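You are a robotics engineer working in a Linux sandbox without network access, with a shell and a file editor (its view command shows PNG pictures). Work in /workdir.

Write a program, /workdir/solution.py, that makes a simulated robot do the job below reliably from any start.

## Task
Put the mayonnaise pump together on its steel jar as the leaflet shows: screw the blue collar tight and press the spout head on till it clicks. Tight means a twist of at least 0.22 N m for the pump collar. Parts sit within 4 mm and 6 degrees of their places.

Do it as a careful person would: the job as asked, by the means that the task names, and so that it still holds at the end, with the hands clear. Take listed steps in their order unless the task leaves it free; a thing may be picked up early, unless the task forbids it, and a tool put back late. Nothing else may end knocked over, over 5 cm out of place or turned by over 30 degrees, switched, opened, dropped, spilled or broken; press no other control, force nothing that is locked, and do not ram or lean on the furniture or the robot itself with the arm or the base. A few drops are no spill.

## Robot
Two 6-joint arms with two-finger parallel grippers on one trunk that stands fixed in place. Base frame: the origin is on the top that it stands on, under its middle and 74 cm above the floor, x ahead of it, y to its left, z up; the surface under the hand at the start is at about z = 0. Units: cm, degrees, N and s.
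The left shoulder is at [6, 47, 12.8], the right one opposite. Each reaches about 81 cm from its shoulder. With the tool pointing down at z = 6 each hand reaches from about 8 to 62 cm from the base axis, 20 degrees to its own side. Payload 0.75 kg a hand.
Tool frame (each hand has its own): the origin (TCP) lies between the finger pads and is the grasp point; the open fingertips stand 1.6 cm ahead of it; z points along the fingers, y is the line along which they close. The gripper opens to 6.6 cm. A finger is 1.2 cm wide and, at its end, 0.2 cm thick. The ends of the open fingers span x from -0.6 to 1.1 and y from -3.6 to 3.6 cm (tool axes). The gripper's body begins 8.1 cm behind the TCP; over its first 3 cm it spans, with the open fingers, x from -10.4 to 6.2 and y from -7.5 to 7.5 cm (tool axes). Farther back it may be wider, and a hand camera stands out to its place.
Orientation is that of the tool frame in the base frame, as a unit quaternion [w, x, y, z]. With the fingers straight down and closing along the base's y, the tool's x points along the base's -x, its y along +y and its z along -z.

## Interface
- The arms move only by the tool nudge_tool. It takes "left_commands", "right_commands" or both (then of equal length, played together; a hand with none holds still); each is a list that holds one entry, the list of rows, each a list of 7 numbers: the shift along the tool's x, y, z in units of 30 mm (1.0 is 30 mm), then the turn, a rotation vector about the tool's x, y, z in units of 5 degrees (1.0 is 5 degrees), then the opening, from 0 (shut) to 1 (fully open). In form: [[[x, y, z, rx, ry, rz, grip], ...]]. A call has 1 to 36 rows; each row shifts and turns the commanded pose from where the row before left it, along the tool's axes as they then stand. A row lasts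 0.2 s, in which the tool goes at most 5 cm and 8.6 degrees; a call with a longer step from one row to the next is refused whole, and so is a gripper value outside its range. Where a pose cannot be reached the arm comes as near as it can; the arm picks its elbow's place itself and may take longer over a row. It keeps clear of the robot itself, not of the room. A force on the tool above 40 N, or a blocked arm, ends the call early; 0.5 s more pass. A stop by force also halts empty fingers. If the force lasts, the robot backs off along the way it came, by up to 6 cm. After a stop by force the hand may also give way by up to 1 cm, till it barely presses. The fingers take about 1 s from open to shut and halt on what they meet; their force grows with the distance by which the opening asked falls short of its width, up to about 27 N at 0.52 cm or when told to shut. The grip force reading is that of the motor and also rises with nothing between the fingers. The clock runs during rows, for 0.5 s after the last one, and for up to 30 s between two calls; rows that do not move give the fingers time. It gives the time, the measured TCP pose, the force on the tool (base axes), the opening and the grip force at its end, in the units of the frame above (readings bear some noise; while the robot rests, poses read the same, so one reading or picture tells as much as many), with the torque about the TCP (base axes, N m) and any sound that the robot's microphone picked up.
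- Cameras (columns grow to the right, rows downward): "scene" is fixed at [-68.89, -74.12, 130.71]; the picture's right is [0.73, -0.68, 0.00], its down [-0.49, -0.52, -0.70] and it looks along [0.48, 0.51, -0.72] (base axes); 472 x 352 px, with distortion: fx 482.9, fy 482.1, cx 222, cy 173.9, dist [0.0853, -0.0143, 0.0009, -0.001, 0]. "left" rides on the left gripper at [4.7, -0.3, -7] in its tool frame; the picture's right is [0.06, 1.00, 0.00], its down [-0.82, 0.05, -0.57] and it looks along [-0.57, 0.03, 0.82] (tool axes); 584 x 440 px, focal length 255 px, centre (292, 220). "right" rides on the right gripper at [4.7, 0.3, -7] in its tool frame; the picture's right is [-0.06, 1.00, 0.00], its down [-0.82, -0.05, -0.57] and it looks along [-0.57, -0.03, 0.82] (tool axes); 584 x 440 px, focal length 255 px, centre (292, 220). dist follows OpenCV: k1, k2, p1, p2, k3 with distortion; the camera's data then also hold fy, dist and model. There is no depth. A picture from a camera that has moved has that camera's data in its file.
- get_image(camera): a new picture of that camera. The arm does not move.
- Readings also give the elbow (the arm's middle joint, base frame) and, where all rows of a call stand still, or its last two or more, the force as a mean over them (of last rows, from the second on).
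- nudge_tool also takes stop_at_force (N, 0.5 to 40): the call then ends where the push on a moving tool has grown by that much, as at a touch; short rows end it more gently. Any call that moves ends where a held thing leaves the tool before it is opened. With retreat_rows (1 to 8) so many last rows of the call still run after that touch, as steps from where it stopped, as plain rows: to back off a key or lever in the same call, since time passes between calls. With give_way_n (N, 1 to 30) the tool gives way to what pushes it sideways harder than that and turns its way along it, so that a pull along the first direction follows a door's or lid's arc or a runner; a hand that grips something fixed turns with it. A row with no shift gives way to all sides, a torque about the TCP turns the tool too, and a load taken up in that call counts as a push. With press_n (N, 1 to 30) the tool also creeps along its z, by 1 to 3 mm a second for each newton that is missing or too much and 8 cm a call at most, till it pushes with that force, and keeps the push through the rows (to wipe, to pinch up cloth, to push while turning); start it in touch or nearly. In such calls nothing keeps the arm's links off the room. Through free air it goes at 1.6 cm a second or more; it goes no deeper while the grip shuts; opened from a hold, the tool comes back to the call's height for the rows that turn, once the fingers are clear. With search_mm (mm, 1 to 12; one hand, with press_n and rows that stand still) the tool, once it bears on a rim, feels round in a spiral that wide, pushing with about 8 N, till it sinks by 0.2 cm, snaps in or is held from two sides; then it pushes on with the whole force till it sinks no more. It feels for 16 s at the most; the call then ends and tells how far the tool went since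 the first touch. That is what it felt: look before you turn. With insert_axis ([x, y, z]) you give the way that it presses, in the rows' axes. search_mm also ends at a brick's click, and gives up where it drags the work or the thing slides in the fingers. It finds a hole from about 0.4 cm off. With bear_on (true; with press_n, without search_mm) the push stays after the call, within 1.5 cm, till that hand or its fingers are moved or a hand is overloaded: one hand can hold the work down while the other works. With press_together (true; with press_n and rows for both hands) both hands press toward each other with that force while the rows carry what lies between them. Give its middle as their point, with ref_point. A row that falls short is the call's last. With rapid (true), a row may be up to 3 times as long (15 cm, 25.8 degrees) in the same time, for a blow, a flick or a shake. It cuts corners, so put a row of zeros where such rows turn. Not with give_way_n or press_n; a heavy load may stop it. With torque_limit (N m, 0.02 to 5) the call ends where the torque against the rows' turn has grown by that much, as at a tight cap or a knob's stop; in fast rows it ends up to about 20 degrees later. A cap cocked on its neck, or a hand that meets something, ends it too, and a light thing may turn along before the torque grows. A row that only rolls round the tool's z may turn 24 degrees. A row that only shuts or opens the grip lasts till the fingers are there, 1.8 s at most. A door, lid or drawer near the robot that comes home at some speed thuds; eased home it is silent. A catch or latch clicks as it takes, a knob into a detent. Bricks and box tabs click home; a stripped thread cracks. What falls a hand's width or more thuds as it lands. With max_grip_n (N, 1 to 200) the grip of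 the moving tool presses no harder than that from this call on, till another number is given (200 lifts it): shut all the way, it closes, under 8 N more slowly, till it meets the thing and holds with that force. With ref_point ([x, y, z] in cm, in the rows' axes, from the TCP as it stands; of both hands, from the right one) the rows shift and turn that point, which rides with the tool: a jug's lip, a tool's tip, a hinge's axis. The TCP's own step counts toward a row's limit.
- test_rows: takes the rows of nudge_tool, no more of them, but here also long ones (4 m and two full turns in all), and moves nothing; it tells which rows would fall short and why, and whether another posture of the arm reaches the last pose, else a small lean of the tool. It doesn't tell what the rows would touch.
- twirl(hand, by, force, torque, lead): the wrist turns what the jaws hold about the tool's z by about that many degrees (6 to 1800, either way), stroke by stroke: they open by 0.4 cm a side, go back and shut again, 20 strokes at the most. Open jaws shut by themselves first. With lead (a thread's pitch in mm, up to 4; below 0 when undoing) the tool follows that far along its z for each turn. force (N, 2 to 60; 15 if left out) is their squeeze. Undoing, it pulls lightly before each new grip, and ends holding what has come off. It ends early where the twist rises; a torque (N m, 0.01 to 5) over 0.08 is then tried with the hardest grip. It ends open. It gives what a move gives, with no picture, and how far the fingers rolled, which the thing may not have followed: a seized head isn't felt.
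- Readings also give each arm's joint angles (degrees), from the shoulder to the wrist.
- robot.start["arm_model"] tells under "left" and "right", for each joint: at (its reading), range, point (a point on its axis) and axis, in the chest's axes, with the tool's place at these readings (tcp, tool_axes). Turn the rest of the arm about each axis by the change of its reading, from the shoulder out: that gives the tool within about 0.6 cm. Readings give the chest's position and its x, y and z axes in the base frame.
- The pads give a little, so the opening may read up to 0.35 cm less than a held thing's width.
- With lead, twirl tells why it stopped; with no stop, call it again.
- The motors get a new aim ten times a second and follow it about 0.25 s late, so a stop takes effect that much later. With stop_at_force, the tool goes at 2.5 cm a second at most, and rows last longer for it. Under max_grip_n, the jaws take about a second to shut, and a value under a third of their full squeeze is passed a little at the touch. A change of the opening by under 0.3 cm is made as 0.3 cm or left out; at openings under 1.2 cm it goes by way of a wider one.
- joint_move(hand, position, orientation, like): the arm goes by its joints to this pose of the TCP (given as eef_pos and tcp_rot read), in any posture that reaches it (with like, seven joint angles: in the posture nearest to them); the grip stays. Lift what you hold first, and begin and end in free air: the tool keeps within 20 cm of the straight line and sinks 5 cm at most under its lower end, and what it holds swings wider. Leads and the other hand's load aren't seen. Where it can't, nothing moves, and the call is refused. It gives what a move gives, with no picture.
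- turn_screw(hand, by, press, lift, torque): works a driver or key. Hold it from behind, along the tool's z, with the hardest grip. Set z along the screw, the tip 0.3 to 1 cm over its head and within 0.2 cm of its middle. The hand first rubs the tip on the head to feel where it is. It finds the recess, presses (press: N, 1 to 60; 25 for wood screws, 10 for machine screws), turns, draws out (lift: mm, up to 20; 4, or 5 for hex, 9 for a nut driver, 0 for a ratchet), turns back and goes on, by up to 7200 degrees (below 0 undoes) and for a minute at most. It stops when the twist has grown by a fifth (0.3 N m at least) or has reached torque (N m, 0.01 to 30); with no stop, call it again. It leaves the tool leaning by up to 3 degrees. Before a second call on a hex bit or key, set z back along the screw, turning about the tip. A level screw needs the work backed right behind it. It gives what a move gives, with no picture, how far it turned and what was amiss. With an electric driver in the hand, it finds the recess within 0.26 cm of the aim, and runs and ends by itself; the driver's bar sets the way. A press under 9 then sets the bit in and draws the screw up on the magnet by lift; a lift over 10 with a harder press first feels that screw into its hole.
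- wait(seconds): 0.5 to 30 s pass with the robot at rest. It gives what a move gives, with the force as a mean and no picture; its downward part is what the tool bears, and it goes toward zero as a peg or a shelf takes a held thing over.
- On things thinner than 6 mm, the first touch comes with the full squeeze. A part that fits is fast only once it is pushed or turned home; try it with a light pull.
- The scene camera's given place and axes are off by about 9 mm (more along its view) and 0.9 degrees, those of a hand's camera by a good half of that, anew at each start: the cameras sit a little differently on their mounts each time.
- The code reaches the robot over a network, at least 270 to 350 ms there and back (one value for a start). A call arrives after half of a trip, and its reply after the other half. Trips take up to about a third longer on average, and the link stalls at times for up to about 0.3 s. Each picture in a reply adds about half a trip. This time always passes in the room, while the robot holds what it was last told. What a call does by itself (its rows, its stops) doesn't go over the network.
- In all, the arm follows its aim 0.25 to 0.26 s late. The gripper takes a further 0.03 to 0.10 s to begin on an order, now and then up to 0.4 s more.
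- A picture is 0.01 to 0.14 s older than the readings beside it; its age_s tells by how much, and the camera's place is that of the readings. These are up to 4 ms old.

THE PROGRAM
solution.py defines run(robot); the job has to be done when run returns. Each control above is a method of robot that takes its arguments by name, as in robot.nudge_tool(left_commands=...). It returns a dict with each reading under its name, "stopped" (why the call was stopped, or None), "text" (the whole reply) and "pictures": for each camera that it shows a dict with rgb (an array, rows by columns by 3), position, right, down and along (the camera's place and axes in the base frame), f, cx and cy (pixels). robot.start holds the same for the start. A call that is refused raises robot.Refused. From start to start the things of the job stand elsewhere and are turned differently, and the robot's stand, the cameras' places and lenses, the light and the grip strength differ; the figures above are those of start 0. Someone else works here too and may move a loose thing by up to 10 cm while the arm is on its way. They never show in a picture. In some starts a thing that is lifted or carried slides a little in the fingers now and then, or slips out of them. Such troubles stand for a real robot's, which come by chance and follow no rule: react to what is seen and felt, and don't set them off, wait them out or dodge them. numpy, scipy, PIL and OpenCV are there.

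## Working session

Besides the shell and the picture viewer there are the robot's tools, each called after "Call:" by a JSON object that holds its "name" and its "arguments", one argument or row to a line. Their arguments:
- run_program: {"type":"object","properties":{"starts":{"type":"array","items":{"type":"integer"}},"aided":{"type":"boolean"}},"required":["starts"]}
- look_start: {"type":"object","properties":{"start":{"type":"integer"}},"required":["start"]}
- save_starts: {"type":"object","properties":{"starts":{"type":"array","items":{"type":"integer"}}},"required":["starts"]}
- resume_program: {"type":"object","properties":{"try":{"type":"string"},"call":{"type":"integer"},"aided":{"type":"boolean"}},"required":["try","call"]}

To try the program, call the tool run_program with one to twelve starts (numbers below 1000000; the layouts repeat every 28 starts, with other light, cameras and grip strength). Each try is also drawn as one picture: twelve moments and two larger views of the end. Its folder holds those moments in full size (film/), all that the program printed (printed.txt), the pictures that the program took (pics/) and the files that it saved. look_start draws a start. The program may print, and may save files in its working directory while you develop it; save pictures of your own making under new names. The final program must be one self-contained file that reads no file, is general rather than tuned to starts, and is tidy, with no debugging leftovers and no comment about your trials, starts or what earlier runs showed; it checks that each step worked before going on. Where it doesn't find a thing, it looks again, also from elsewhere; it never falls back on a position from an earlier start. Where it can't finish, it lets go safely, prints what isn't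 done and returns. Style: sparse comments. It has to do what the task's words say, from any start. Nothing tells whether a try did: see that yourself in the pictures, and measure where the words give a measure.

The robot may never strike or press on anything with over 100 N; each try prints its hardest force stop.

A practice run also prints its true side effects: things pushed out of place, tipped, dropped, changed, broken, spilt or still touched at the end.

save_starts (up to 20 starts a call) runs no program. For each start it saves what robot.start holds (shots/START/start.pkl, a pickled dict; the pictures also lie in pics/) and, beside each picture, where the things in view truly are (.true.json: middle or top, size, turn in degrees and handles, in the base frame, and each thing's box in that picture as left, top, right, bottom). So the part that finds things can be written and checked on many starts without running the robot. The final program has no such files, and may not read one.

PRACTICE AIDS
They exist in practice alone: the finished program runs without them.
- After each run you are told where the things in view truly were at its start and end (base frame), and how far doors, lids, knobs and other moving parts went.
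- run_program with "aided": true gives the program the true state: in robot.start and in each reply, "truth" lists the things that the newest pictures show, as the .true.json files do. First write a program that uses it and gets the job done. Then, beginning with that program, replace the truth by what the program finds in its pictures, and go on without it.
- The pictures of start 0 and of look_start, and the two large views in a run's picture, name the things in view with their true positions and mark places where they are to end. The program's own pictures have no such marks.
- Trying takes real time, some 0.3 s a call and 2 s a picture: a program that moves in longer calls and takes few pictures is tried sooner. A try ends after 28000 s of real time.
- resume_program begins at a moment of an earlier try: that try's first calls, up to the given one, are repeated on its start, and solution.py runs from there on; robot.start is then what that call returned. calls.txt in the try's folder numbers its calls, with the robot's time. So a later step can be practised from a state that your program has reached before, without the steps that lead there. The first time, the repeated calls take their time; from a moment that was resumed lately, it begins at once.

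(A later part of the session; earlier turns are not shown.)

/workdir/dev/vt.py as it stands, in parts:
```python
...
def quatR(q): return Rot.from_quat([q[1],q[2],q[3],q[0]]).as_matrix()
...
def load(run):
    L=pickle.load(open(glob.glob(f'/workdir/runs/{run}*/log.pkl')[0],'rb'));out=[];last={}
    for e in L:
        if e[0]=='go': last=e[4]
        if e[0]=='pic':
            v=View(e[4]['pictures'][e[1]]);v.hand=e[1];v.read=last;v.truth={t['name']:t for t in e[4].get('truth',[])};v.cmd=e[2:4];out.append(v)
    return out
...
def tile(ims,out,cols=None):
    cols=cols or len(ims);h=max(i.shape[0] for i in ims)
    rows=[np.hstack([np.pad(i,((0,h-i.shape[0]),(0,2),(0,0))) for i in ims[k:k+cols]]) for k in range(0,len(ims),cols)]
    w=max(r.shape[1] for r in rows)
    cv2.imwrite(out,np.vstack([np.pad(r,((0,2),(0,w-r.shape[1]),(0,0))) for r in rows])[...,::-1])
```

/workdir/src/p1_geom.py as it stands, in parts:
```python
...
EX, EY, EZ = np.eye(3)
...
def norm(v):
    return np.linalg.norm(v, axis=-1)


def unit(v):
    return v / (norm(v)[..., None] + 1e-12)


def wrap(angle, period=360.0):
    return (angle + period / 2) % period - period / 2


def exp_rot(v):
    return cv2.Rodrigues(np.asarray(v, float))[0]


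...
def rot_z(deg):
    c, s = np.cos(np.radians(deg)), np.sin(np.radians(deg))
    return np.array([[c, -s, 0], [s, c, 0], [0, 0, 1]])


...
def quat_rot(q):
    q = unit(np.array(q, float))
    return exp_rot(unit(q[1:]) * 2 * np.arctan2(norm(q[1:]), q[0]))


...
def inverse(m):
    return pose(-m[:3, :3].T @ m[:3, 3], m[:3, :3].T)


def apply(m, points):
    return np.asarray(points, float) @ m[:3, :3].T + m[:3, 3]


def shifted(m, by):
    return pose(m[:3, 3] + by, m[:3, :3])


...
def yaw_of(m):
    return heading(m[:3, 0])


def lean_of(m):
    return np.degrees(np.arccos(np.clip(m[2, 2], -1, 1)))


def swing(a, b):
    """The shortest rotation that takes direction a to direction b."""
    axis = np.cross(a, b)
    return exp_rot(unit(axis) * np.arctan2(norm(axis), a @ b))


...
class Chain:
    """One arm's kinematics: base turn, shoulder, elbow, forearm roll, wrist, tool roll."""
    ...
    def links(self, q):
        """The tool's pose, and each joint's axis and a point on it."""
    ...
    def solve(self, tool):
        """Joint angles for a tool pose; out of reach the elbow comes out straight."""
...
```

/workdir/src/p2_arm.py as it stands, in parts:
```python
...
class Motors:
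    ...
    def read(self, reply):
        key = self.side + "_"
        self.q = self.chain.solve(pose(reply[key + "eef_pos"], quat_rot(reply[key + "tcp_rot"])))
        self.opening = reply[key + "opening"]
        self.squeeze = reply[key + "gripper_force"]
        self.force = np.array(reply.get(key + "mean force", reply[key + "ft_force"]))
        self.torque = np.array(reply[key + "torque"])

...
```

```bash
cd /workdir; cat dev/geo1.py | head -70; cat runs/005_start0/pics/045_right.json; python3 - <<'EOF'
import json,glob,numpy as np
np.set_printoptions(precision=2,suppress=True,linewidth=200)
for s in range(28):
    T={}
    for f in glob.glob(f'shots/{s}/pics/*.true.json')+glob.glob(f'shots/{s}/*.true.json'):
        d=json.load(open(f))
        d=d if isinstance(d,list) else d.get('things',d)
        for t in d: T[t['name']]=t
    b=T.get('draining board')
    if not b: continue
    a=np.radians(b['yaw']);R=np.array([[np.cos(a),np.sin(a)],[-np.sin(a),np.cos(a)]])
    print(s,[(n[:9],(R@(np.array(T[n]['centre'])-b['centre'])[:2]).round(1).tolist()) for n in('pump lid','pump collar','spout head') if n in T], T.get('pump jar',{}).get('centre'))
EOF
```

```text
from vt import *
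from PIL import Image
V=load('004')+load('005')
G=dict(bx=16.1,by=24.5,byaw=-93.,ba=10.5,bb=10.,br=1.,sa=6.,sb=6.5,sr=1.,lx=19.3,ly=27.8,lyaw=-93.,la=5.8,lr=1.5,lz=1.9,f=254.7,cx=291.5,cy=219.5,
  nr=1.9,ni=1.6,nz=4.2,cxx=9.4,cyy=28.4,cr=2.3,ch=.6,cz=3.05,fr=1.9,fi=1.2,fz=12.2,hx=18.7,hy=17.3,hr=1.5,hz=2.8,pr=.5,pz=6.8)
def put(PN,x,y,yaw=0): R=Rz(yaw);return PN[0]@R.T+[x,y,0],PN[1]@R.T
def rr(a,b,r,z,a0,b0):
    P,N=rrect(a0,b0,1,z);c=P-N;c[:,0]*=(a-r)/(a0-1);c[:,1]*=(b-r)/(b0-1);return c+N*r,N
def feats(g,full=True):
    F=[('board',put(rr(g['ba'],g['bb'],g['br'],.8,10.5,10),g['bx'],g['by'],g['byaw']),'g',-1),
    ('stand',put(rr(g['sa'],g['sb'],g['sr'],.8,6,6.5),17,-20,-90),'g',-1),
    ('lid',put(rr(g['la'],g['la'],g['lr'],g['lz'],5.8,5.8),g['lx'],g['ly'],g['lyaw']),'g',1)]
    if full:F+=[('bore',put(circ(g['fi'],g['fz']),20,-23),'y',1),('hole',put(circ(g['ch'],g['cz'],30),g['cxx'],g['cyy']),'b',1),
    ('neck',put(circ(g['ni'],g['nz']),g['lx'],g['ly']),'y',1)]
    return F
def pose(v,x): return rv(x[:3])@v.R0,v.t0+x[3:]
def fitview(v,g,x,rngs,full):
    for rng in rngs:
        v.R,v.t=pose(v,x);M=[]
        for nm,(P,N),ch,pol in feats(g,full):
            e,n,ok=search(v,P,N,ch,pol,rng);M.append((P[ok],e[ok],n[ok],ok))
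        P,e,n=[np.concatenate([m[i] for m in M]) for i in range(3)]
        if len(P)<30: return x,0,M
        r=least_squares(lambda x:np.r_[((v.proj(P,*pose(v,x))-e)*n).sum(1),x[:3]/.07*.5,x[3:]/1*.5],x,loss='cauchy',f_scale=max(.5,rng/4));x=r.x
    v.R,v.t=pose(v,x)
    return x,(np.abs(r.fun[:-6])<.7).sum(),M
if __name__=='__main__':
    rs=np.random.RandomState(0);use=[]
    x0={'left':np.zeros(6),'right':np.zeros(6)}
    for i,v in enumerate(V):
        if (v.ch['g']>25).sum()<5000: continue
        best=max((fitview(v,G,np.r_[rs.randn(3)*.04,0,0,0],(25,15,8,4),False) for k in range(8)),key=lambda b:b[1])
        v.x,v.n,v.M=fitview(v,G,best[0],(6,4,3,2),True);print(i,v.hand,v.n,sum(len(m[0]) for m in v.M),np.degrees(v.x[:3]),v.x[3:])
        if v.n>70: use.append(v)
    pickle.dump(use,open('/workdir/tmp/use.pkl','wb'))
{"position": [7.63, -14.58, 15.51], "right": [0.0618, 0.998, 0.0134], "down": [0.811, -0.058, 0.5822], "along": [0.5818, -0.0251, -0.8129], "f": 254.7, "cx": 292.0, "cy": 220.0, "age_s": 0.033}0 [('pump lid', [-3.5, 3.0]), ('pump coll', [-3.5, -6.9]), ('spout hea', [7.0, -0.3])] [16.1, 3.6, 5.2]
1 [('pump lid', [-3.5, 3.0]), ('pump coll', [-3.6, -6.9]), ('spout hea', [6.9, -0.3])] [18.3, 0.7, 5.2]
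2 [('pump lid', [-3.6, 3.0]), ('pump coll', [-3.5, -7.0]), ('spout hea', [6.9, -0.3])] [16.1, 2.6, 5.2]
3 [('pump lid', [-3.4, 3.0]), ('pump coll', [-3.6, -7.0]), ('spout hea', [7.0, -0.5])] [19.0, 6.8, 5.2]
4 [('pump lid', [-3.5, 3.0]), ('pump coll', [-3.4, -7.0]), ('spout hea', [7.1, -0.4])] [17.9, -3.9, 5.2]
5 [('pump lid', [-3.5, 2.9]), ('pump coll', [-3.5, -7.0]), ('spout hea', [7.0, -0.4])] [13.6, -3.4, 5.2]
6 [('pump lid', [-3.5, 3.0]), ('pump coll', [-3.5, -7.0]), ('spout hea', [7.0, -0.4])] [16.9, -2.1, 5.2]
8 [('pump lid', [-3.5, 3.0]), ('pump coll', [-3.5, -7.0]), ('spout hea', [7.0, -0.4])] [18.6, -1.8, 5.2]
9 [('pump lid', [-3.6, 3.0]), ('pump coll', [-3.5, -7.0]), ('spout hea', [6.9, -0.4])] [13.6, 0.8, 5.2]
10 [('pump lid', [-3.5, 3.0]), ('pump coll', [-3.5, -7.0]), ('spout hea', [7.0, -0.4])] [13.7, -7.4, 5.2]
11 [('pump lid', [-3.6, 3.0]), ('pump coll', [-3.6, -7.0]), ('spout hea', [7.0, -0.4])] [17.1, -0.2, 5.2]
13 [('pump lid', [-3.6, 3.0]), ('pump coll', [-3.5, -7.0]), ('spout hea', [7.0, -0.2])] [17.0, 4.5, 5.2]
14 [('pump lid', [-3.5, 3.0]), ('pump coll', [-3.5, -7.0]), ('spout hea', [6.9, -0.3])] [13.6, 2.6, 5.2]
15 [('pump lid', [-3.5, 3.1]), ('pump coll', [-3.5, -7.0]), ('spout hea', [7.0, -0.3])] [17.9, 3.1, 5.2]
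16 [('pump lid', [-3.5, 3.1]), ('pump coll', [-3.4, -7.0]), ('spout hea', [7.0, -0.3])] [18.6, 3.8, 5.2]
18 [('pump lid', [-3.5, 3.0]), ('pump coll', [-3.5, -7.1]), ('spout hea', [7.0, -0.4])] [16.1, 0.7, 5.2]
20 [('pump lid', [-3.5, 3.0]), ('pump coll', [-3.5, -7.0]), ('spout hea', [7.0, -0.3])] [12.6, -5.6, 5.2]
22 [('pump lid', [-3.5, 3.0]), ('pump coll', [-3.6, -7.0]), ('spout hea', [7.0, -0.4])] [18.8, 5.2, 5.2]
23 [('pump lid', [-3.6, 2.9]), ('pump coll', [-3.5, -7.1]), ('spout hea', [7.0, -0.4])] [16.4, 5.4, 5.2]
25 [('pump lid', [-3.5, 3.1]), ('pump coll', [-3.5, -6.9]), ('spout hea', [7.0, -0.4])] [16.6, -2.5, 5.2]
26 [('pump lid', [-3.5, 3.0]), ('pump coll', [-3.6, -6.9]), ('spout hea', [7.0, -0.4])] [18.1, 0.0, 5.2]
```

```bash
cd /workdir; cat > src/p3_belief.py <<'EOF'


# ---------------------------------------------------------------- belief

def spread(lean, turn, level, height):
    """Standard deviations of a pose, from degrees and cm."""
    return np.array([*np.radians([lean, lean, turn]), level, level, height])


def adjoint(m):
    rot = m[:3, :3]
    return np.block([[rot, np.zeros((3, 3))], [np.cross(m[:3, 3], rot.T).T, rot]])


class Belief:
    """One Gaussian over the small errors of all frames, arms and things alike."""

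    def __init__(self):
        self.cov, self.frames = np.zeros((0, 0)), []

    def claim(self, frame, sigma):
        old, new = len(self.cov), len(sigma)
        self.cov = np.pad(self.cov, (0, new))
        self.cov[old:, old:] = np.diag(sigma ** 2)
        self.frames.append(frame)
        return slice(old, old + new)

    def save(self):
        return [frame.value for frame in self.frames], self.cov.copy()

    def restore(self, saved, error=None):
        self.cov = saved[1].copy()
        error = np.zeros(len(self.cov)) if error is None else error
        for frame, value in zip(self.frames, saved[0]):
            frame.correct(value, error[frame.part])


class Frame:
    """A pose that rides on its parent; its error is a twist in its own axes."""

    def __init__(self, belief, parent=None, local=np.eye(4), sigma=np.zeros(6)):
        self.belief, self.parent, self.value = belief, parent, local
        self.part = belief.claim(self, sigma)

    @property
    def pose(self):
        return self.parent.pose @ self.value if self.parent else self.value

    @property
    def at(self):
        return self.pose[:3, 3]

    def correct(self, value, error):
        self.value = value @ pose(error[3:], exp_rot(error[:3])) if error.any() else value

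    def jacobian(self):
        jac = self.parent.jacobian() if self.parent else np.zeros((6, len(self.belief.cov)))
        jac[:, self.part] += adjoint(self.pose)
        return jac

    def against(self, other):
        """How this frame moves relative to another, for each error."""
        return adjoint(inverse(self.pose)) @ (self.jacobian() - (other.jacobian() if other else 0))

    def doubt(self, other):
        jac = self.against(other)
        return jac @ self.belief.cov @ jac.T

    def rides_on(self, other):
        return self.parent is other or isinstance(self.parent, Frame) and self.parent.rides_on(other)

    def attach(self, parent):
        change = np.eye(len(self.belief.cov))
        change[self.part] = self.against(parent)
        self.belief.cov = change @ self.belief.cov @ change.T
        self.value = inverse(parent.pose) @ self.pose if parent else self.pose
        self.parent = parent

    def reset(self, parent, local, sigma):
        self.parent, self.value = parent, local
        self.belief.cov[self.part], self.belief.cov[:, self.part] = 0, 0
        self.loosen(sigma)

    def loosen(self, sigma, about=None):
        move = np.eye(6) if about is None else adjoint(inverse(self.pose) @ about)
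        self.belief.cov[self.part, self.part] += move @ np.diag(sigma ** 2) @ move.T


class Tool:
    """Where the tool truly is: the motors' angles plus offset, sag and play of each joint."""

    OFFSET = np.array([0.8, 0.8, 1.0, 3.0, 3.0, 3.0])
    SAG = np.array([0.0, 0.6, 0.6, 0.8, 1.2, 0.0])
    PLAY = np.array([0.06, 0.07, 0.08, 0.2, 0.2, 0.2])

    def __init__(self, belief, chain, q):
        self.belief, self.chain, self.q = belief, chain, q
        self.part = belief.claim(self, np.r_[self.OFFSET, self.SAG, self.PLAY])
        self.correct(np.zeros(18), 0)

    def gains(self, q):
        tool, axes, points = self.chain.links(q)
        load = np.cross(apply(tool, [0, 0, -10]) - points, -EZ)
        return np.c_[np.eye(6), np.diag((axes * load).sum(1) / 40), np.eye(6)]

    def correct(self, value, error):
        if value is not getattr(self, "value", None) or np.any(error):
            self.value = value + error
            self.refresh()

    def refresh(self):
        gains = self.gains(self.q)
        self.pose, axes, points = self.chain.links(self.q + gains @ self.value)
        self.screws = np.radians(np.c_[axes, np.cross(points, axes)].T) @ gains
        self.at = self.pose[:3, 3]

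    def jacobian(self):
        jac = np.zeros((6, len(self.belief.cov)))
        jac[:, self.part] = self.screws
        return jac

    def moved(self, q):
        keep = np.exp(-(abs(q - self.q) + 0.3 * abs(q - self.q).max()) / 8)
        play = np.arange(self.part.stop - 6, self.part.stop)
        cov = self.belief.cov
        cov[play] *= keep[:, None]
        cov[:, play] *= keep
        cov[play, play] += (1 - keep ** 2) * self.PLAY ** 2
        self.q, self.value = q, self.value * np.r_[np.ones(12), keep]
        self.refresh()

    def motor_angles(self, tool):
        true = self.chain.solve(tool)
        return true - self.gains(true) @ self.value
EOF
cat > src/p4_shapes.py <<'EOF'


# ---------------------------------------------------------------- shapes

class Solid:
    """An upright prism with rounded corners; with a wall it is a tube."""

    def __init__(self, radius, low, high, half=None, wall=np.inf, at=(0, 0)):
        self.radius, self.low, self.high, self.wall = radius, low, high, wall
        self.core = np.zeros(2) if half is None else np.array(half) - radius
        self.at = np.array(at, float)

    def level_distance(self, points):
        d = abs(points[..., :2] - self.at) - self.core
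        return norm(np.maximum(d, 0)) + np.minimum(d.max(-1), 0) - self.radius

    def distance(self, points):
        d = np.stack([self.level_distance(points),
                      np.maximum(self.low - points[..., 2], points[..., 2] - self.high)], -1)
        return norm(np.maximum(d, 0)) + np.minimum(d.max(-1), 0)

    def hides(self, eye, points, grow):
        ray = eye - points
        rise = np.where(abs(ray[:, 2]) < 1e-6, 1e-6, ray[:, 2])
        ends = np.sort((np.array([[self.low - grow], [self.high + grow]]) - points[:, 2]) / rise, 0).clip(0, 1)
        nearest = ((self.at - points[:, :2]) * ray[:, :2]).sum(1) / ((ray[:, :2] ** 2).sum(1) + 1e-9)
        steps = np.r_[np.linspace(ends[0], ends[1], 5 if self.core.any() else 2), [nearest.clip(*ends)]]
        d = self.level_distance(points + steps[..., None] * ray)
        return (ends[1] > ends[0]) & (d.min(0) < grow) & (d.max(0) > -self.wall - grow)

    def loop(self, z, inset=0.0):
        """Points round the prism at a height, each with its outward direction and its tangent."""
        r, gap = self.radius - inset, 0.5 if self.core.any() else 0.1 + 0.06 * self.radius
        n = max(3, round(np.pi / 2 * r / gap))
        rows = []
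        for k, corner in enumerate(self.core * [[1, 1], [-1, 1], [-1, -1], [1, -1]]):
            turn, reach = rot_z(90 * k), self.core[1 - k % 2]
            side = int(2 * reach / gap)
            for along in (np.arange(side) + 0.5) * 2 * reach / max(side, 1):
                rows.append([*(corner - along * turn[:2, 1]), 0, *turn[:, 0]])
            rows += [[*corner, 0, *rot_z(90 * (k + (i + 0.5) / n))[:, 0]] for i in range(n)]
        rows = np.array(rows)
        out = rows[:, 3:]
        return np.c_[rows[:, :3] + r * out + [*self.at, z], out, np.cross(EZ, out)]


# An edge gives, for an eye in the thing's own frame, rows of point, outward direction and tangent.

def rim(solid, z, inset=0.0):
    rows = solid.loop(z, inset)
    return lambda eye: rows


def contour(solid, z, up, inset=0.0):
    """The part of a top (up = 1) or bottom (up = -1) rim that stands against the background."""
    rows = solid.loop(z, inset)

    def edge(eye):
        ray = unit(eye - rows[:, :3])
        front, face = (ray * rows[:, 3:6]).sum(1), up * ray[:, 2]
        return (rows + np.r_[0, 0, 0, 0, 0, up, 0, 0, 0])[(front < -0.03) & (face > 0) | (front > 0) & (face < 0)
                                                          if up > 0 else front * face < 0]
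    return edge


def flanks(start, end, radius, gap=0.3):
    start, end = np.array(start, float), np.array(end, float)
    axis = unit(end - start)
    line = np.linspace(start, end, max(2, round(norm(end - start) / gap)))

    def edge(eye):
        to_eye = eye - start - axis * ((eye - start) @ axis)
        if norm(to_eye) < 1.3 * radius:
            return np.zeros((0, 9))
        cos = radius / norm(to_eye)
        outs = [cos * unit(to_eye) + s * np.sqrt(1 - cos ** 2) * np.cross(axis, unit(to_eye)) for s in (1, -1)]
        return np.concatenate([np.c_[line + radius * out, np.tile(np.r_[out, axis], (len(line), 1))] for out in outs])
    return edge


def globe(centre, radius):
    def edge(eye):
        cos = radius / norm(eye - centre)
        turn = swing(EZ, unit(eye - centre))
        ring = Solid(radius, 0, 0).loop(0)
        out = (np.sqrt(1 - cos ** 2) * ring[:, 3:6] + cos * EZ) @ turn.T
        return np.c_[centre + radius * out, out, ring[:, 6:] @ turn.T]
    return edge


def line(start, end, out, count):
    rows = np.c_[np.linspace(start, end, count), np.tile(np.r_[out, unit(np.subtract(end, start))], (count, 1))]
    return lambda eye: rows


# The colour change that an edge shows when it is crossed outward; ANY is a change of any kind.
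ANY = (0, 0, 0)
TO_LIGHT, TO_DARK = (1 / 3, 1 / 3, 1 / 3), (-1 / 3, -1 / 3, -1 / 3)
TO_GREEN, FROM_GREEN = (-0.5, 1, -0.5), (0.5, -1, 0.5)
TO_BLUE, FROM_BLUE = (-0.5, -0.5, 1), (0.5, 0.5, -1)


class Thing(Frame):
    """A frame at the middle of a thing's foot, with the thing's solids and edges."""

    def __init__(self, belief, name, solids, edges, symmetry=0):
        super().__init__(belief)
        self.name, self.solids, self.edges, self.symmetry = name, solids, edges, symmetry
        self.known = False
        self.height = max(solid.high for solid in solids)

    def reset(self, parent, local, sigma):
        super().reset(parent, local, sigma)
        self.known = True

    def point(self, z):
        return apply(self.pose, [0, 0, z])

    def distance(self, points):
        own = apply(inverse(self.pose), points)
        return np.min([solid.distance(own) for solid in self.solids], 0)


def catalogue(belief):
    """The things of the job, by name."""
    board = Solid(0.83, 0, 0.8, half=(10.5, 10))
    stand = Solid(0.83, 0, 0.8, half=(6, 6.5))
    sleeve = Solid(2.05, 0.8, 5.3, wall=0.33, at=(3, 3))
    jar = Solid(1.2, 0, 10.3, half=(5.5, 5.5), wall=0.15)
    plate, neck = Solid(1.37, 0, 1.16, half=(5.82, 5.82)), Solid(2.0, 1.16, 3.4, wall=0.42)
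    body, flange = Solid(1.5, 2.0, 10.4, wall=0.3), Solid(1.9, 10.4, 11.4, wall=0.7)
    piston, stem = Solid(1.14, 0, 1.2), Solid(0.55, 1.2, 6.0)
    collar = Solid(2.5, 0, 2.25, wall=1.85)
    cap = Solid(1.5, 0, 1.9)
    shapes = {
        "board": ([board], [(contour(board, 0.8, 1), FROM_GREEN), (contour(board, 0, -1), FROM_GREEN)], 90),
        "stand": ([stand, sleeve], [(contour(stand, 0.8, 1), FROM_GREEN), (contour(stand, 0, -1), FROM_GREEN)], 360),
        "jar": ([jar], [(rim(jar, 10.3), ANY)], 90),
        "lid": ([plate, neck], [(contour(plate, 1.16, 1), ANY), (rim(neck, 3.4, 0.35), ANY)], 90),
        "barrel": ([body, flange], [(rim(flange, 11.4, 0.7), ANY), (contour(flange, 11.4, 1), ANY),
                                    (contour(flange, 10.4, -1), ANY), (flanks((0, 0, 2.2), (0, 0, 10.2), 1.5), ANY)], 0),
        "ball": ([Solid(0.6, 0.2, 1.4)], [(globe(np.array([0, 0, 0.8]), 0.8), ANY)], 0),
        "spring": ([Solid(1.08, 0, 5.0, wall=0.2)], [(flanks((0, 0, 0.1), (0, 0, 4.9), 1.08), ANY)], 0),
        "plunger": ([piston, stem], [(flanks((0, 0, 1.5), (0, 0, 5.7), 0.55), ANY), (contour(piston, 1.2, 1), ANY),
                                     (contour(stem, 5.9, 1), ANY)], 0),
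        "collar": ([collar], [(contour(collar, 2.15, 1), FROM_BLUE), (contour(collar, 0, -1), FROM_BLUE),
                              (flanks((0, 0, 0.2), (0, 0, 2), 2.5), FROM_BLUE)], 0),
        "head": ([cap, Solid(0.5, 0.9, 1.9, half=(0.5, 4), at=(0, -4))],
                 [(contour(cap, 1.85, 1), ANY), (contour(cap, 0, -1), ANY),
                  (flanks((0, -1.9, 1.4), (0, -7.0, 1.4), 0.55), ANY)], 360),
    }
    return {name: Thing(belief, name, *shape) for name, shape in shapes.items()}


class Hand(Thing):
    """The gripper, in the tool frame, with its camera."""

    FINGER_LINES = [((1.01, -0.07, 1.3), (1.45, 1.04, -1.0), (1, 0.5, 0.3), 16),
                    ((0.8, 0, 1.53), (0.15, -0.03, 1.46), (0, 0, 1), 8),
                    ((-0.1, -0.03, 1.3), (-2.04, 0.51, -4.0), (-1, -0.3, 0), 20),
                    ((0.65, 0.46, -2.4), (0.87, 0.59, -3.6), (-1, 0, 0), 6)]
    FINGER_SHADOW = [(1.0, -0.05, 1.55), (1.45, 1.04, -1.0), (1.8, 1.9, -2.8), (3.05, 1.3, -4.9), (3.05, 6, -4.9),
                     (-3, 9, -7), (-2.9, 0.74, -6.4), (0, -0.05, 1.55)]

    def __init__(self, belief, side, tool):
        super().__init__(belief, side + " hand", [Solid(1, 0, 1)], [])
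        self.reset(tool, np.eye(4), np.zeros(6))
        s = 1 if side == "left" else -1
        along = unit(np.array([-0.5726, 0.0339 * s, 0.8191]))
        right = unit(np.array([0.0591 * s, 0.9983, 0.0]))
        mount = pose([4.7, -0.3 * s, -7.0], np.c_[right, np.cross(along, right), along])
        self.camera = Frame(belief, tool, mount, spread(0.4, 0.4, 0.35, 0.45))
        self.open_to(6.6)

    def open_to(self, opening):
        self.solids = [Solid(0.5, -13, -8.1, half=(2.8, 7.5)), Solid(0.5, -13, -7.6, half=(8.3, 2.4), at=(-2.1, 0)),
                       Solid(1, -24, -13, half=(3.8, 3.8))]
        self.edges, self.shadows = [], []
        for s in (1, -1):
            mirror, gap = np.array([1, s, 1]), np.array([0, opening / 2, 0])
            self.edges += [(line((a + gap) * mirror, (b + gap) * mirror, out * mirror, n), TO_LIGHT)
                           for a, b, out, n in self.FINGER_LINES]
            self.shadows.append((self.FINGER_SHADOW + gap) * mirror)
            self.solids += [Solid(0.1, low, high, half=(wide, thick), at=(x, s * (opening / 2 + thick)))
                            for low, high, x, wide, thick in
                            ((0.2, 1.55, 0.35, 0.8, 0.28), (-2.5, 0.2, 0.1, 1.5, 0.8), (-8.1, -2.5, 0.1, 2.7, 1.5))]
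EOF
python3 - <<'EOF'
import pickle,numpy as np,sys
sys.path.insert(0,'dev')
from vt import *
np.set_printoptions(precision=4,suppress=True)
for h in('left','right'):
    A=[];P=[]
    for s in range(28):
        d=pickle.load(open(f'shots/{s}/start.pkl','rb'));p=d['pictures'][h];R=quatR(d[h+'_tcp_rot'])
        A.append(R.T@np.array([p['right'],p['down'],p['along']]).T);P.append(R.T@(np.array(p['position'])-d[h+'_eef_pos']))
    print(np.mean(A,0).T,np.std(A,0).max(),np.mean(P,0),np.std(P,0))
print([pickle.load(open(f'shots/{s}/start.pkl','rb'))['pictures']['left']['f'] for s in range(28)])
EOF
```

```text
[[ 0.06    0.9982 -0.    ]
 [-0.8166  0.0491 -0.5752]
 [-0.5741  0.0345  0.818 ]] 0.001337422423825655 [ 4.7289 -0.3153 -7.0266] [0.1457 0.1322 0.062 ]
[[-0.0602  0.9982 -0.0001]
 [-0.8167 -0.0493 -0.5749]
 [-0.5739 -0.0345  0.8182]] 0.001149827130864199 [ 4.7255  0.2878 -7.0477] [0.0435 0.0454 0.0493]
[254.7, 254.7, 254.7, 254.7, 254.7, 254.7, 254.7, 254.7, 254.7, 254.7, 254.7, 254.7, 254.7, 254.7, 254.7, 254.7, 254.7, 254.7, 254.7, 254.7, 254.7, 254.7, 254.7, 254.7, 254.7, 254.7, 254.7, 254.7]
```

```bash
cd /workdir; cat > src/p5_sight.py <<'EOF'


# ---------------------------------------------------------------- sight

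def response(change, tints):
    """How well colour changes (..., 3) match the changes that the edges should show."""
    return np.where(tints.any(-1), (change * tints).sum(-1), norm(change) / np.sqrt(3))


class View:
    """One picture of a hand camera, against which the things' edges are fitted."""

    def __init__(self, picture, hand, things):
        self.hand, self.camera, self.things = hand, hand.camera, things
        self.belief = hand.belief
        self.focal, self.centre = picture["f"], np.array([picture["cx"], picture["cy"]]) - 0.5
        self.rgb = cv2.GaussianBlur(np.asarray(picture["rgb"], np.float32), (0, 0), 0.7)
        soft = cv2.GaussianBlur(self.rgb, (0, 0), 1.4)
        self.slope = np.stack(np.gradient(soft, axis=(1, 0)), 2)
        self.size = np.array(self.rgb.shape[1::-1])
        self.free = np.ones(self.rgb.shape[:2], np.uint8)

    def mask_fingers(self):
        shadow = np.zeros_like(self.free)
        for outline in self.hand.shadows:
            pixels = self.pixels(apply(inverse(self.camera.value), outline))
            cv2.fillPoly(shadow, [np.round(pixels).astype(np.int32)], 1)
        self.free = 1 - cv2.dilate(shadow, np.ones((7, 7), np.uint8))

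    def pixels(self, seen):
        return seen[..., :2] / np.maximum(seen[..., 2:], 0.2) * self.focal + self.centre

    def cells(self, pixels):
        """Whole pixel coordinates, and which of them show the room."""
        cell = np.round(pixels).astype(int)
        u, v = cell[..., 0].clip(3, self.size[0] - 4), cell[..., 1].clip(3, self.size[1] - 4)
        return u, v, (u == cell[..., 0]) & (v == cell[..., 1]) & (self.free[v, u] > 0)

    def colours(self, pixels):
        pixels = pixels.astype(np.float32)
        return cv2.remap(self.rgb, pixels[..., 0], pixels[..., 1], cv2.INTER_LINEAR, borderMode=cv2.BORDER_REPLICATE)

    def shows(self, points, owner=None):
        """Which points of the room are in the picture and not covered."""
        seen = apply(inverse(self.camera.pose), points)
        clear = self.cells(self.pixels(seen))[2] & (seen[:, 2] > 1)
        for thing in self.things:
            if thing.known and thing is not self.hand and clear.any():
                to_own = inverse(thing.pose)
                own, eye = apply(to_own, points[clear]), apply(to_own, self.camera.at)
                grow = -0.05 if thing is owner else 0.04
                clear[clear] = ~np.any([solid.hides(eye, own, grow) for solid in thing.solids], 0)
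        return clear

    def samples(self, thing, placed=None):
        """Edge points in the camera's axes, with pixel, normal, colour change and pixel shift per twist."""
        relative = inverse(self.camera.pose) @ (thing.pose if placed is None else placed)
        eye = inverse(relative)[:3, 3]
        parts = [(edge(eye), tint) for edge, tint in thing.edges]
        rows = np.concatenate([np.c_[part, np.tile(tint, (len(part), 1))] for part, tint in parts])
        if placed is None:
            lifted = rows[:, :3] + 0.08 * unit(eye - rows[:, :3]) + 0.04 * rows[:, 3:6]
            rows = rows[self.shows(apply(thing.pose, lifted), thing)]
        seen = apply(relative, rows[:, :3])
        depth = np.maximum(seen[:, 2], 0.2)[:, None, None]
        shift = self.focal / depth * (relative[:2, :3] - seen[:, :2, None] / depth * relative[2, :3])
        normal = unit(np.einsum("nij,nj->ni", shift, rows[:, 6:9]))[:, ::-1] * [1, -1]
        normal *= np.sign(np.einsum("ni,nij,nj->n", normal, shift, rows[:, 3:6]) + 1e-9)[:, None]
        moves = np.concatenate([np.cross(rows[:, None, :3], shift), shift], 2)
        return seen, self.pixels(seen), normal, rows[:, 9:], moves

    def rate(self, pixels, normal, tints):
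        """For each of many placings of the edge points, the share that lies on fitting edges."""
        u, v, free = self.cells(pixels)
        slope = self.slope[v, u]
        across = slope[..., 0, :] * normal[:, :1] + slope[..., 1, :] * normal[:, 1:]
        along = slope[..., 1, :] * normal[:, :1] - slope[..., 0, :] * normal[:, 1:]
        across, along = response(across, tints), abs(response(along, tints))
        return (free * (across - along) / (abs(across) + along + 3)).mean(-1)

    def nearest_edges(self, pixels, normal, tints, reach):
        """For each point, the way along its normal to the best edge, and whether there is one."""
        steps = np.arange(-reach - 1, reach + 1.1, 0.5)
        comb = pixels[:, None] + steps[:, None] * normal[:, None]
        aside = (normal[:, ::-1] * [1, -1])[:, None]
        left, middle, right = (self.colours(comb + k * aside) for k in (-1, 0, 1))
        profile = (left + middle + right) / 3
        strength = response(profile[:, 2:] - profile[:, :-2], tints[:, None])
        askew = abs(response((right - left)[:, 2:-2] / 2, tints[:, None]))
        before, peak, after = strength[:, :-2], strength[:, 1:-1], strength[:, 2:]
        good = (peak >= before) & (peak > after) & (peak > 2.5) & (askew < 0.6 * peak)
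        steps = steps[2:-2]
        k = np.argmax(good * np.sqrt(abs(peak)) * np.exp(-(steps / reach) ** 2), 1)
        before, peak, after, good = (a[np.arange(len(k)), k] for a in (before, peak, after, good))
        return steps[k] + 0.25 * (before - after) / np.minimum(before - 2 * peak + after, -1e-6), good

    def coarse(self, thing, doubt):
        """The twist within the doubt that best lays the thing's edges on the picture's."""
        _, pixels, normal, tints, moves = (a[::2] for a in self.samples(thing))
        if len(pixels) < 6:
            return np.zeros(6)
        sizes, axes = np.linalg.eigh(doubt)
        root = axes * np.sqrt(sizes.clip(0))
        effect = np.einsum("ni,nij->nj", normal, moves) @ root
        sizes, axes = np.linalg.eigh(effect.T @ effect / len(effect))
        counts = np.minimum(2.5 * np.sqrt(sizes[-3:].clip(0)), (3, 22, 22)).astype(int)
        grid = np.stack(np.meshgrid(*(np.arange(-n, n + 1) * 3 / (n + 0.5) for n in counts)), -1).reshape(-1, 3)
        grid = grid[norm(grid) < 3.3]
        twists = grid @ (root @ axes[:, -3:]).T
        rates = np.concatenate([self.rate(pixels + np.einsum("nij,mj->mni", moves, some), normal, tints)
                                for some in np.array_split(twists, 1 + len(twists) // 1000)])
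        return twists[np.argmax(rates - 0.008 * norm(grid) ** 2)]

    def fit(self, thing, reaches=(4, 3, 2, 2), sweep=True):
        """Corrects the belief by the thing's edges. Returns the share and the number of them that agree."""
        saved = self.belief.save()
        cov, jac = saved[1], thing.against(self.camera)
        doubt = jac @ cov @ jac.T
        error = np.zeros(len(cov))
        if sweep:
            error = cov @ jac.T @ np.linalg.solve(doubt + 1e-9 * np.eye(6), self.coarse(thing, doubt))
        flaw = np.diag(spread(0.1, 0.1, 0.012, 0.02) ** 2)
        for reach in reaches:
            self.belief.restore(saved, error)
            _, pixels, normal, tints, moves = self.samples(thing)
            if len(pixels) < 10:
                self.belief.restore(saved)
                return 0.0, 0
            way, good = self.nearest_edges(pixels, normal, tints, reach)
            effect, jac = np.einsum("ni,nij->nj", normal, moves), thing.against(self.camera)
            doubt, start, left = jac @ cov @ jac.T, jac @ error, way
            for scale in (reach / 2, reach / 3, reach / 4):
                weighted = effect.T * (good / (1 + (left / scale) ** 2) / 0.6 ** 2)
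                info = weighted @ effect
                gain = np.linalg.inv(np.eye(6) + info @ (doubt + flaw))
                pull = gain @ weighted @ (way + effect @ start)
                left = way - effect @ ((doubt + flaw) @ pull - start)
            error = cov @ jac.T @ pull
        self.belief.restore(saved, error)
        cov = cov - cov @ jac.T @ gain @ info @ jac @ cov
        self.belief.cov = (cov + cov.T) / 2
        agree = good & (abs(left) < 0.9)
        surprise = pull @ doubt @ pull
        return agree.mean() * min(1, 40 / (surprise + 1e-9)), int(agree.sum())

    def candidates(self, thing, around, radius, turns, count=4):
        """The likeliest upright poses of a thing within a radius of a pose."""
        step = max(0.15, 2.6 * norm(around[:3, 3] + thing.height * EZ - self.camera.at) / self.focal)
        patch = np.stack(np.meshgrid(*[np.arange(-3, 3, step) + step / 2] * 2, [0]), -1).reshape(-1, 3)
        patches = np.arange(-(radius // 6 + 1), radius // 6 + 2) * 6
        found = []
        for middle in (np.array([x, y, 0]) for x in patches for y in patches if np.hypot(x, y) < radius + 4):
            for turn in turns:
                placed = pose(around[:3, 3] + middle, rot_z(turn) @ around[:3, :3])
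                seen, _, normal, tints, _ = self.samples(thing, placed)
                some = slice(None, None, 1 + len(seen) // 60)
                pixels = self.pixels(seen[some] + (patch @ self.camera.pose[:3, :3])[:, None])
                rates = self.rate(pixels, normal[some], tints[some]) - (norm(patch + middle) > radius)
                found.append((rates.max(), shifted(placed, patch[rates.argmax()])))
        best = []
        for _, placed in sorted(found, key=lambda entry: -entry[0]):
            if len(best) < count and all(norm((placed - other)[:3, 3]) > 0.8 or
                                         abs(wrap(yaw_of(placed) - yaw_of(other))) > 8 for other in best):
                best.append(placed)
        return best
EOF
cat > dev/lib.py <<'EOF'
import glob,pickle,sys,time
exec(''.join(open(f).read() for f in sorted(glob.glob('/workdir/src/p*.py'))))
np.set_printoptions(precision=2,suppress=True,linewidth=200)
def overlay(view,things,S=2,rgb=None):
    im=cv2.resize((255*((view.rgb if rgb is None else rgb)/255)**.7).astype(np.uint8),None,fx=S,fy=S,interpolation=cv2.INTER_CUBIC)
    cs,_=cv2.findContours(cv2.resize(view.free,None,fx=S,fy=S),cv2.RETR_LIST,cv2.CHAIN_APPROX_SIMPLE);cv2.drawContours(im,cs,-1,(90,90,0))
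    for t in things:
        if not t.known: continue
        fr=view.free
        if t is view.hand: view.free=np.ones_like(fr)
        _,px,n,ti,_=view.samples(t);view.free=fr
        if not len(px): continue
        w,g=view.nearest_edges(px,n,ti,2)
        for p,ok in zip(px,g&(abs(w)<.9)):
            cv2.circle(im,tuple(int(v) for v in np.round(((p+.5)*S-.5)*8)),6,(0,255,255) if ok else (255,0,0),-1,cv2.LINE_AA,3)
    return im
def tile(ims,out='/workdir/tmp/m.png',cols=None):
    cols=cols or len(ims);h=max(i.shape[0] for i in ims)
    rows=[np.hstack([np.pad(i,((0,h-i.shape[0]),(0,2),(0,0))) for i in ims[k:k+cols]]) for k in range(0,len(ims),cols)]
    w=max(r.shape[1] for r in rows)
    cv2.imwrite(out,np.vstack([np.pad(r,((0,2),(0,w-r.shape[1]),(0,0))) for r in rows])[...,::-1])
EOF
cat > dev/o1.py <<'EOF'
from lib import *
st=pickle.load(open('/workdir/shots/0/start.pkl','rb'))
B=Belief();T=catalogue(B);H={};C={};TL={}
def qof(r,h): return C[h].solve(pose(r[h+'_eef_pos'],quat_rot(r[h+'_tcp_rot'])))
for h in('left','right'):
    C[h]=Chain(st['arm_model'][h],np.array(st['chest position']));TL[h]=Tool(B,C[h],qof(st,h));H[h]=Hand(B,h,TL[h])
things=list(T.values())+list(H.values())
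T['board'].reset(None,pose([16.1,24.5,0],rot_z(-93)),spread(.1,3,.5,.03));T['stand'].reset(None,pose([17,-20,0],rot_z(-90)),spread(.1,3,.5,.03))
T['jar'].reset(None,pose([16.1,3.6,0],rot_z(-104)),spread(.1,3,.5,.03))
for n,p,x in[('lid','board',(-3.5,3,.8)),('collar','board',(-3.5,-7,.8)),('head','board',(7,3,.8)),('barrel','stand',(3,3,.8)),('spring','stand',(-3,3,.8)),('plunger','stand',(3,-3.5,.8)),('ball','stand',(-3,-3.5,1.6))]:
    T[n].reset(T[p],pose(x),spread(.3,2 if T[n].symmetry else 0,.15,.03))
L=pickle.load(open(glob.glob('/workdir/runs/005*/log.pkl')[0],'rb'));ims=[];last=st
for e in L:
    if e[0]=='go':
        for h in H: TL[h].moved(qof(e[4],h));H[h].open_to(e[4][h+'_opening'])
        continue
    t0=time.time();h=e[1];v=View(e[4]['pictures'][h],H[h],things);o=[]
    s=B.save();r=v.fit(H[h]);o.append('fing %.2f'%r[0]);v.mask_fingers()
    for t in T.values():
        s=B.save();r=v.fit(t,(10,6,4,3,2,2) if t.name in('board','stand') else (4,3,2,2))
        if r[0]<.6:B.restore(s)
        if r[1]:o.append('%s %.2f/%d'%(t.name,*r))
    print(len(ims),h,' '.join(o),'%.1fs'%(time.time()-t0));ims.append(overlay(v,things,1.5))
for h in H: print(TL[h].value,H[h].camera.value[:3,3])
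for t in T.values(): print(t.name,t.at,yaw_of(t.pose),lean_of(t.pose))
pickle.dump(ims,open('/workdir/tmp/ims.pkl','wb'))
EOF
cd dev; python3 o1.py
```

```text
0 right fing 0.69 board 0.96/67 jar 0.96/27 lid 0.94/92 collar 1.00/45 head 0.86/12 0.3s
1 right fing 0.68 board 0.89/64 jar 0.96/27 lid 0.96/91 collar 1.00/45 head 0.71/10 0.1s
2 right fing 0.70 board 0.88/63 jar 0.96/27 lid 0.97/93 collar 1.00/45 head 0.71/10 0.1s
3 left fing 0.80 board 1.00/68 stand 1.00/25 jar 0.76/37 barrel 0.92/119 spring 0.78/25 head 0.67/40 0.2s
4 right fing 0.69 board 0.89/63 jar 0.96/27 lid 0.97/94 collar 1.00/45 head 0.77/10 0.1s
5 left fing 0.58 board 1.00/68 jar 0.55/16 barrel 0.86/49 head 0.65/39 0.1s
6 left fing 0.84 board 1.00/67 stand 0.99/75 jar 0.76/42 barrel 0.95/123 ball 0.69/22 spring 0.72/23 plunger 0.80/43 head 0.64/39 0.2s
7 right fing 0.80 board 1.00/41 stand 1.00/44 jar 1.00/18 ball 1.00/17 0.1s
8 right fing 0.75 stand 1.00/44 jar 0.93/25 ball 1.00/17 0.1s
9 right fing 0.44 stand 1.00/44 jar 0.92/34 ball 1.00/15 0.1s
10 right fing 0.84 board 0.90/43 stand 1.00/44 jar 0.86/37 lid 0.88/72 ball 0.93/14 head 0.95/21 0.1s
11 right fing 0.96 board 0.81/34 stand 0.95/56 jar 1.00/52 lid 0.90/87 barrel 0.83/100 ball 0.66/21 spring 0.69/22 plunger 0.92/54 0.2s
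12 right fing 0.96 board 0.94/44 stand 0.95/62 jar 0.92/35 lid 0.66/40 barrel 0.82/100 ball 0.88/28 spring 0.76/13 plunger 0.65/36 0.2s
13 right fing 0.97 stand 1.00/44 barrel 0.86/106 ball 0.91/10 spring 0.66/21 plunger 0.59/20 0.1s
14 right fing 0.94 stand 1.00/62 barrel 0.89/82 ball 0.84/27 spring 0.15/2 plunger 0.84/46 0.1s
15 right fing 0.97 stand 1.00/77 barrel 0.82/108 ball 0.34/11 spring 0.53/17 plunger 0.75/42 0.1s
16 right fing 0.98 stand 0.97/66 barrel 0.72/50 ball 0.88/28 spring 0.47/15 plunger 0.86/48 0.1s
17 right fing 0.90 stand 0.88/37 barrel 0.64/23 ball 0.94/30 spring 0.88/28 0.1s
18 right fing 0.93 board 0.95/36 stand 0.95/39 jar 0.97/28 barrel 0.83/85 spring 0.84/27 plunger 0.79/44 0.1s
19 right fing 0.88 board 0.95/40 stand 0.98/52 jar 0.59/22 barrel 0.70/93 spring 0.62/20 plunger 0.82/45 0.1s
20 right fing 0.85 board 0.71/10 stand 0.98/40 jar 1.00/42 barrel 0.66/86 ball 0.94/30 spring 0.75/24 plunger 0.80/12 0.1s
21 right fing 0.85 board 0.97/29 stand 0.76/57 jar 0.68/15 barrel 0.87/114 ball 0.34/11 spring 0.48/12 plunger 0.61/34 0.1s
22 left fing 0.98 board 1.00/70 lid 0.99/105 head 0.74/25 0.1s
23 left fing 0.97 board 1.00/49 lid 0.99/94 head 0.76/26 0.1s
24 left fing 0.98 board 1.00/104 lid 0.96/108 collar 1.00/51 0.1s
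25 left fing 0.97 board 1.00/82 jar 0.93/41 lid 0.97/100 collar 0.91/20 head 0.72/29 0.1s
26 left fing 0.93 board 0.95/54 jar 0.75/44 lid 0.66/65 barrel 0.83/80 collar 0.71/12 head 0.57/17 0.1s
27 left fing 0.92 board 1.00/59 jar 0.75/63 lid 1.00/25 barrel 0.90/95 head 0.75/38 0.1s
28 left fing 0.97 board 0.88/42 jar 0.68/25 lid 0.68/30 collar 0.71/35 0.1s
29 left fing 0.98 board 1.00/47 jar 0.92/22 lid 1.00/11 head 0.64/25 0.1s
30 left fing 0.95 board 1.00/79 stand 0.94/50 jar 0.86/72 lid 0.94/68 barrel 0.94/30 ball 0.62/16 spring 0.46/11 plunger 0.75/42 collar 1.00/18 head 0.66/39 0.2s
31 left fing 0.89 stand 0.96/80 jar 0.99/73 barrel 0.85/111 ball 0.75/24 spring 0.81/26 plunger 0.85/47 0.1s
32 left fing 0.92 stand 0.95/69 jar 1.00/55 barrel 0.91/118 ball 0.62/20 spring 0.66/21 plunger 0.84/46 0.1s
33 left fing 0.89 board 0.91/52 stand 1.00/17 jar 0.22/12 lid 1.00/13 ball 0.90/9 head 0.70/26 0.1s
34 left fing 0.94 board 0.96/93 jar 0.03/2 lid 0.95/86 collar 1.00/46 head 0.76/19 0.1s
[-0.38 -0.97  0.85  2.7   2.19  1.27  0.    0.12 -0.74  0.48  1.36  0.   -0.    0.   -0.   -0.   -0.   -0.  ] [ 4.64 -0.15 -7.59]
[-0.46 -0.95  0.43  1.76  0.94  5.4   0.    0.65 -0.6   1.64  0.1   0.    0.   -0.    0.    0.   -0.   -0.  ] [ 4.43  0.39 -6.75]
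board [15.7  25.24  0.07] -93.00407377547158 0.12484445131766082
stand [ 16.71 -19.95  -0.04] -89.81957250227897 0.11091600927155236
jar [15.66  4.14 -0.05] -103.37969341749333 0.17845492282868
lid [18.87 28.58  0.91] -93.00316709549739 0.3393237975204194
barrel [ 19.75 -22.95   0.85] -89.81982272379396 0.2633580751854054
ball [ 13.17 -16.94   1.53] -89.81957456699266 0.11050770564424088
spring [ 19.72 -16.87   0.77] -89.81943565134827 0.22461743511376714
plunger [ 13.14 -22.94   0.8 ] -89.82038085710073 0.7649694133269459
collar [ 8.82 29.1   0.81] -93.00432491837837 0.3973522193526147
head [18.3  18.05  0.86] -92.76845856645409 0.19293862459083289
```

```bash
cd /workdir/dev; python3 -c "
from lib import *
I=pickle.load(open('../tmp/ims.pkl','rb'));tile([I[k] for k in(6,11,16,20,26,27)],cols=2)"
```

```text
(no output)
```

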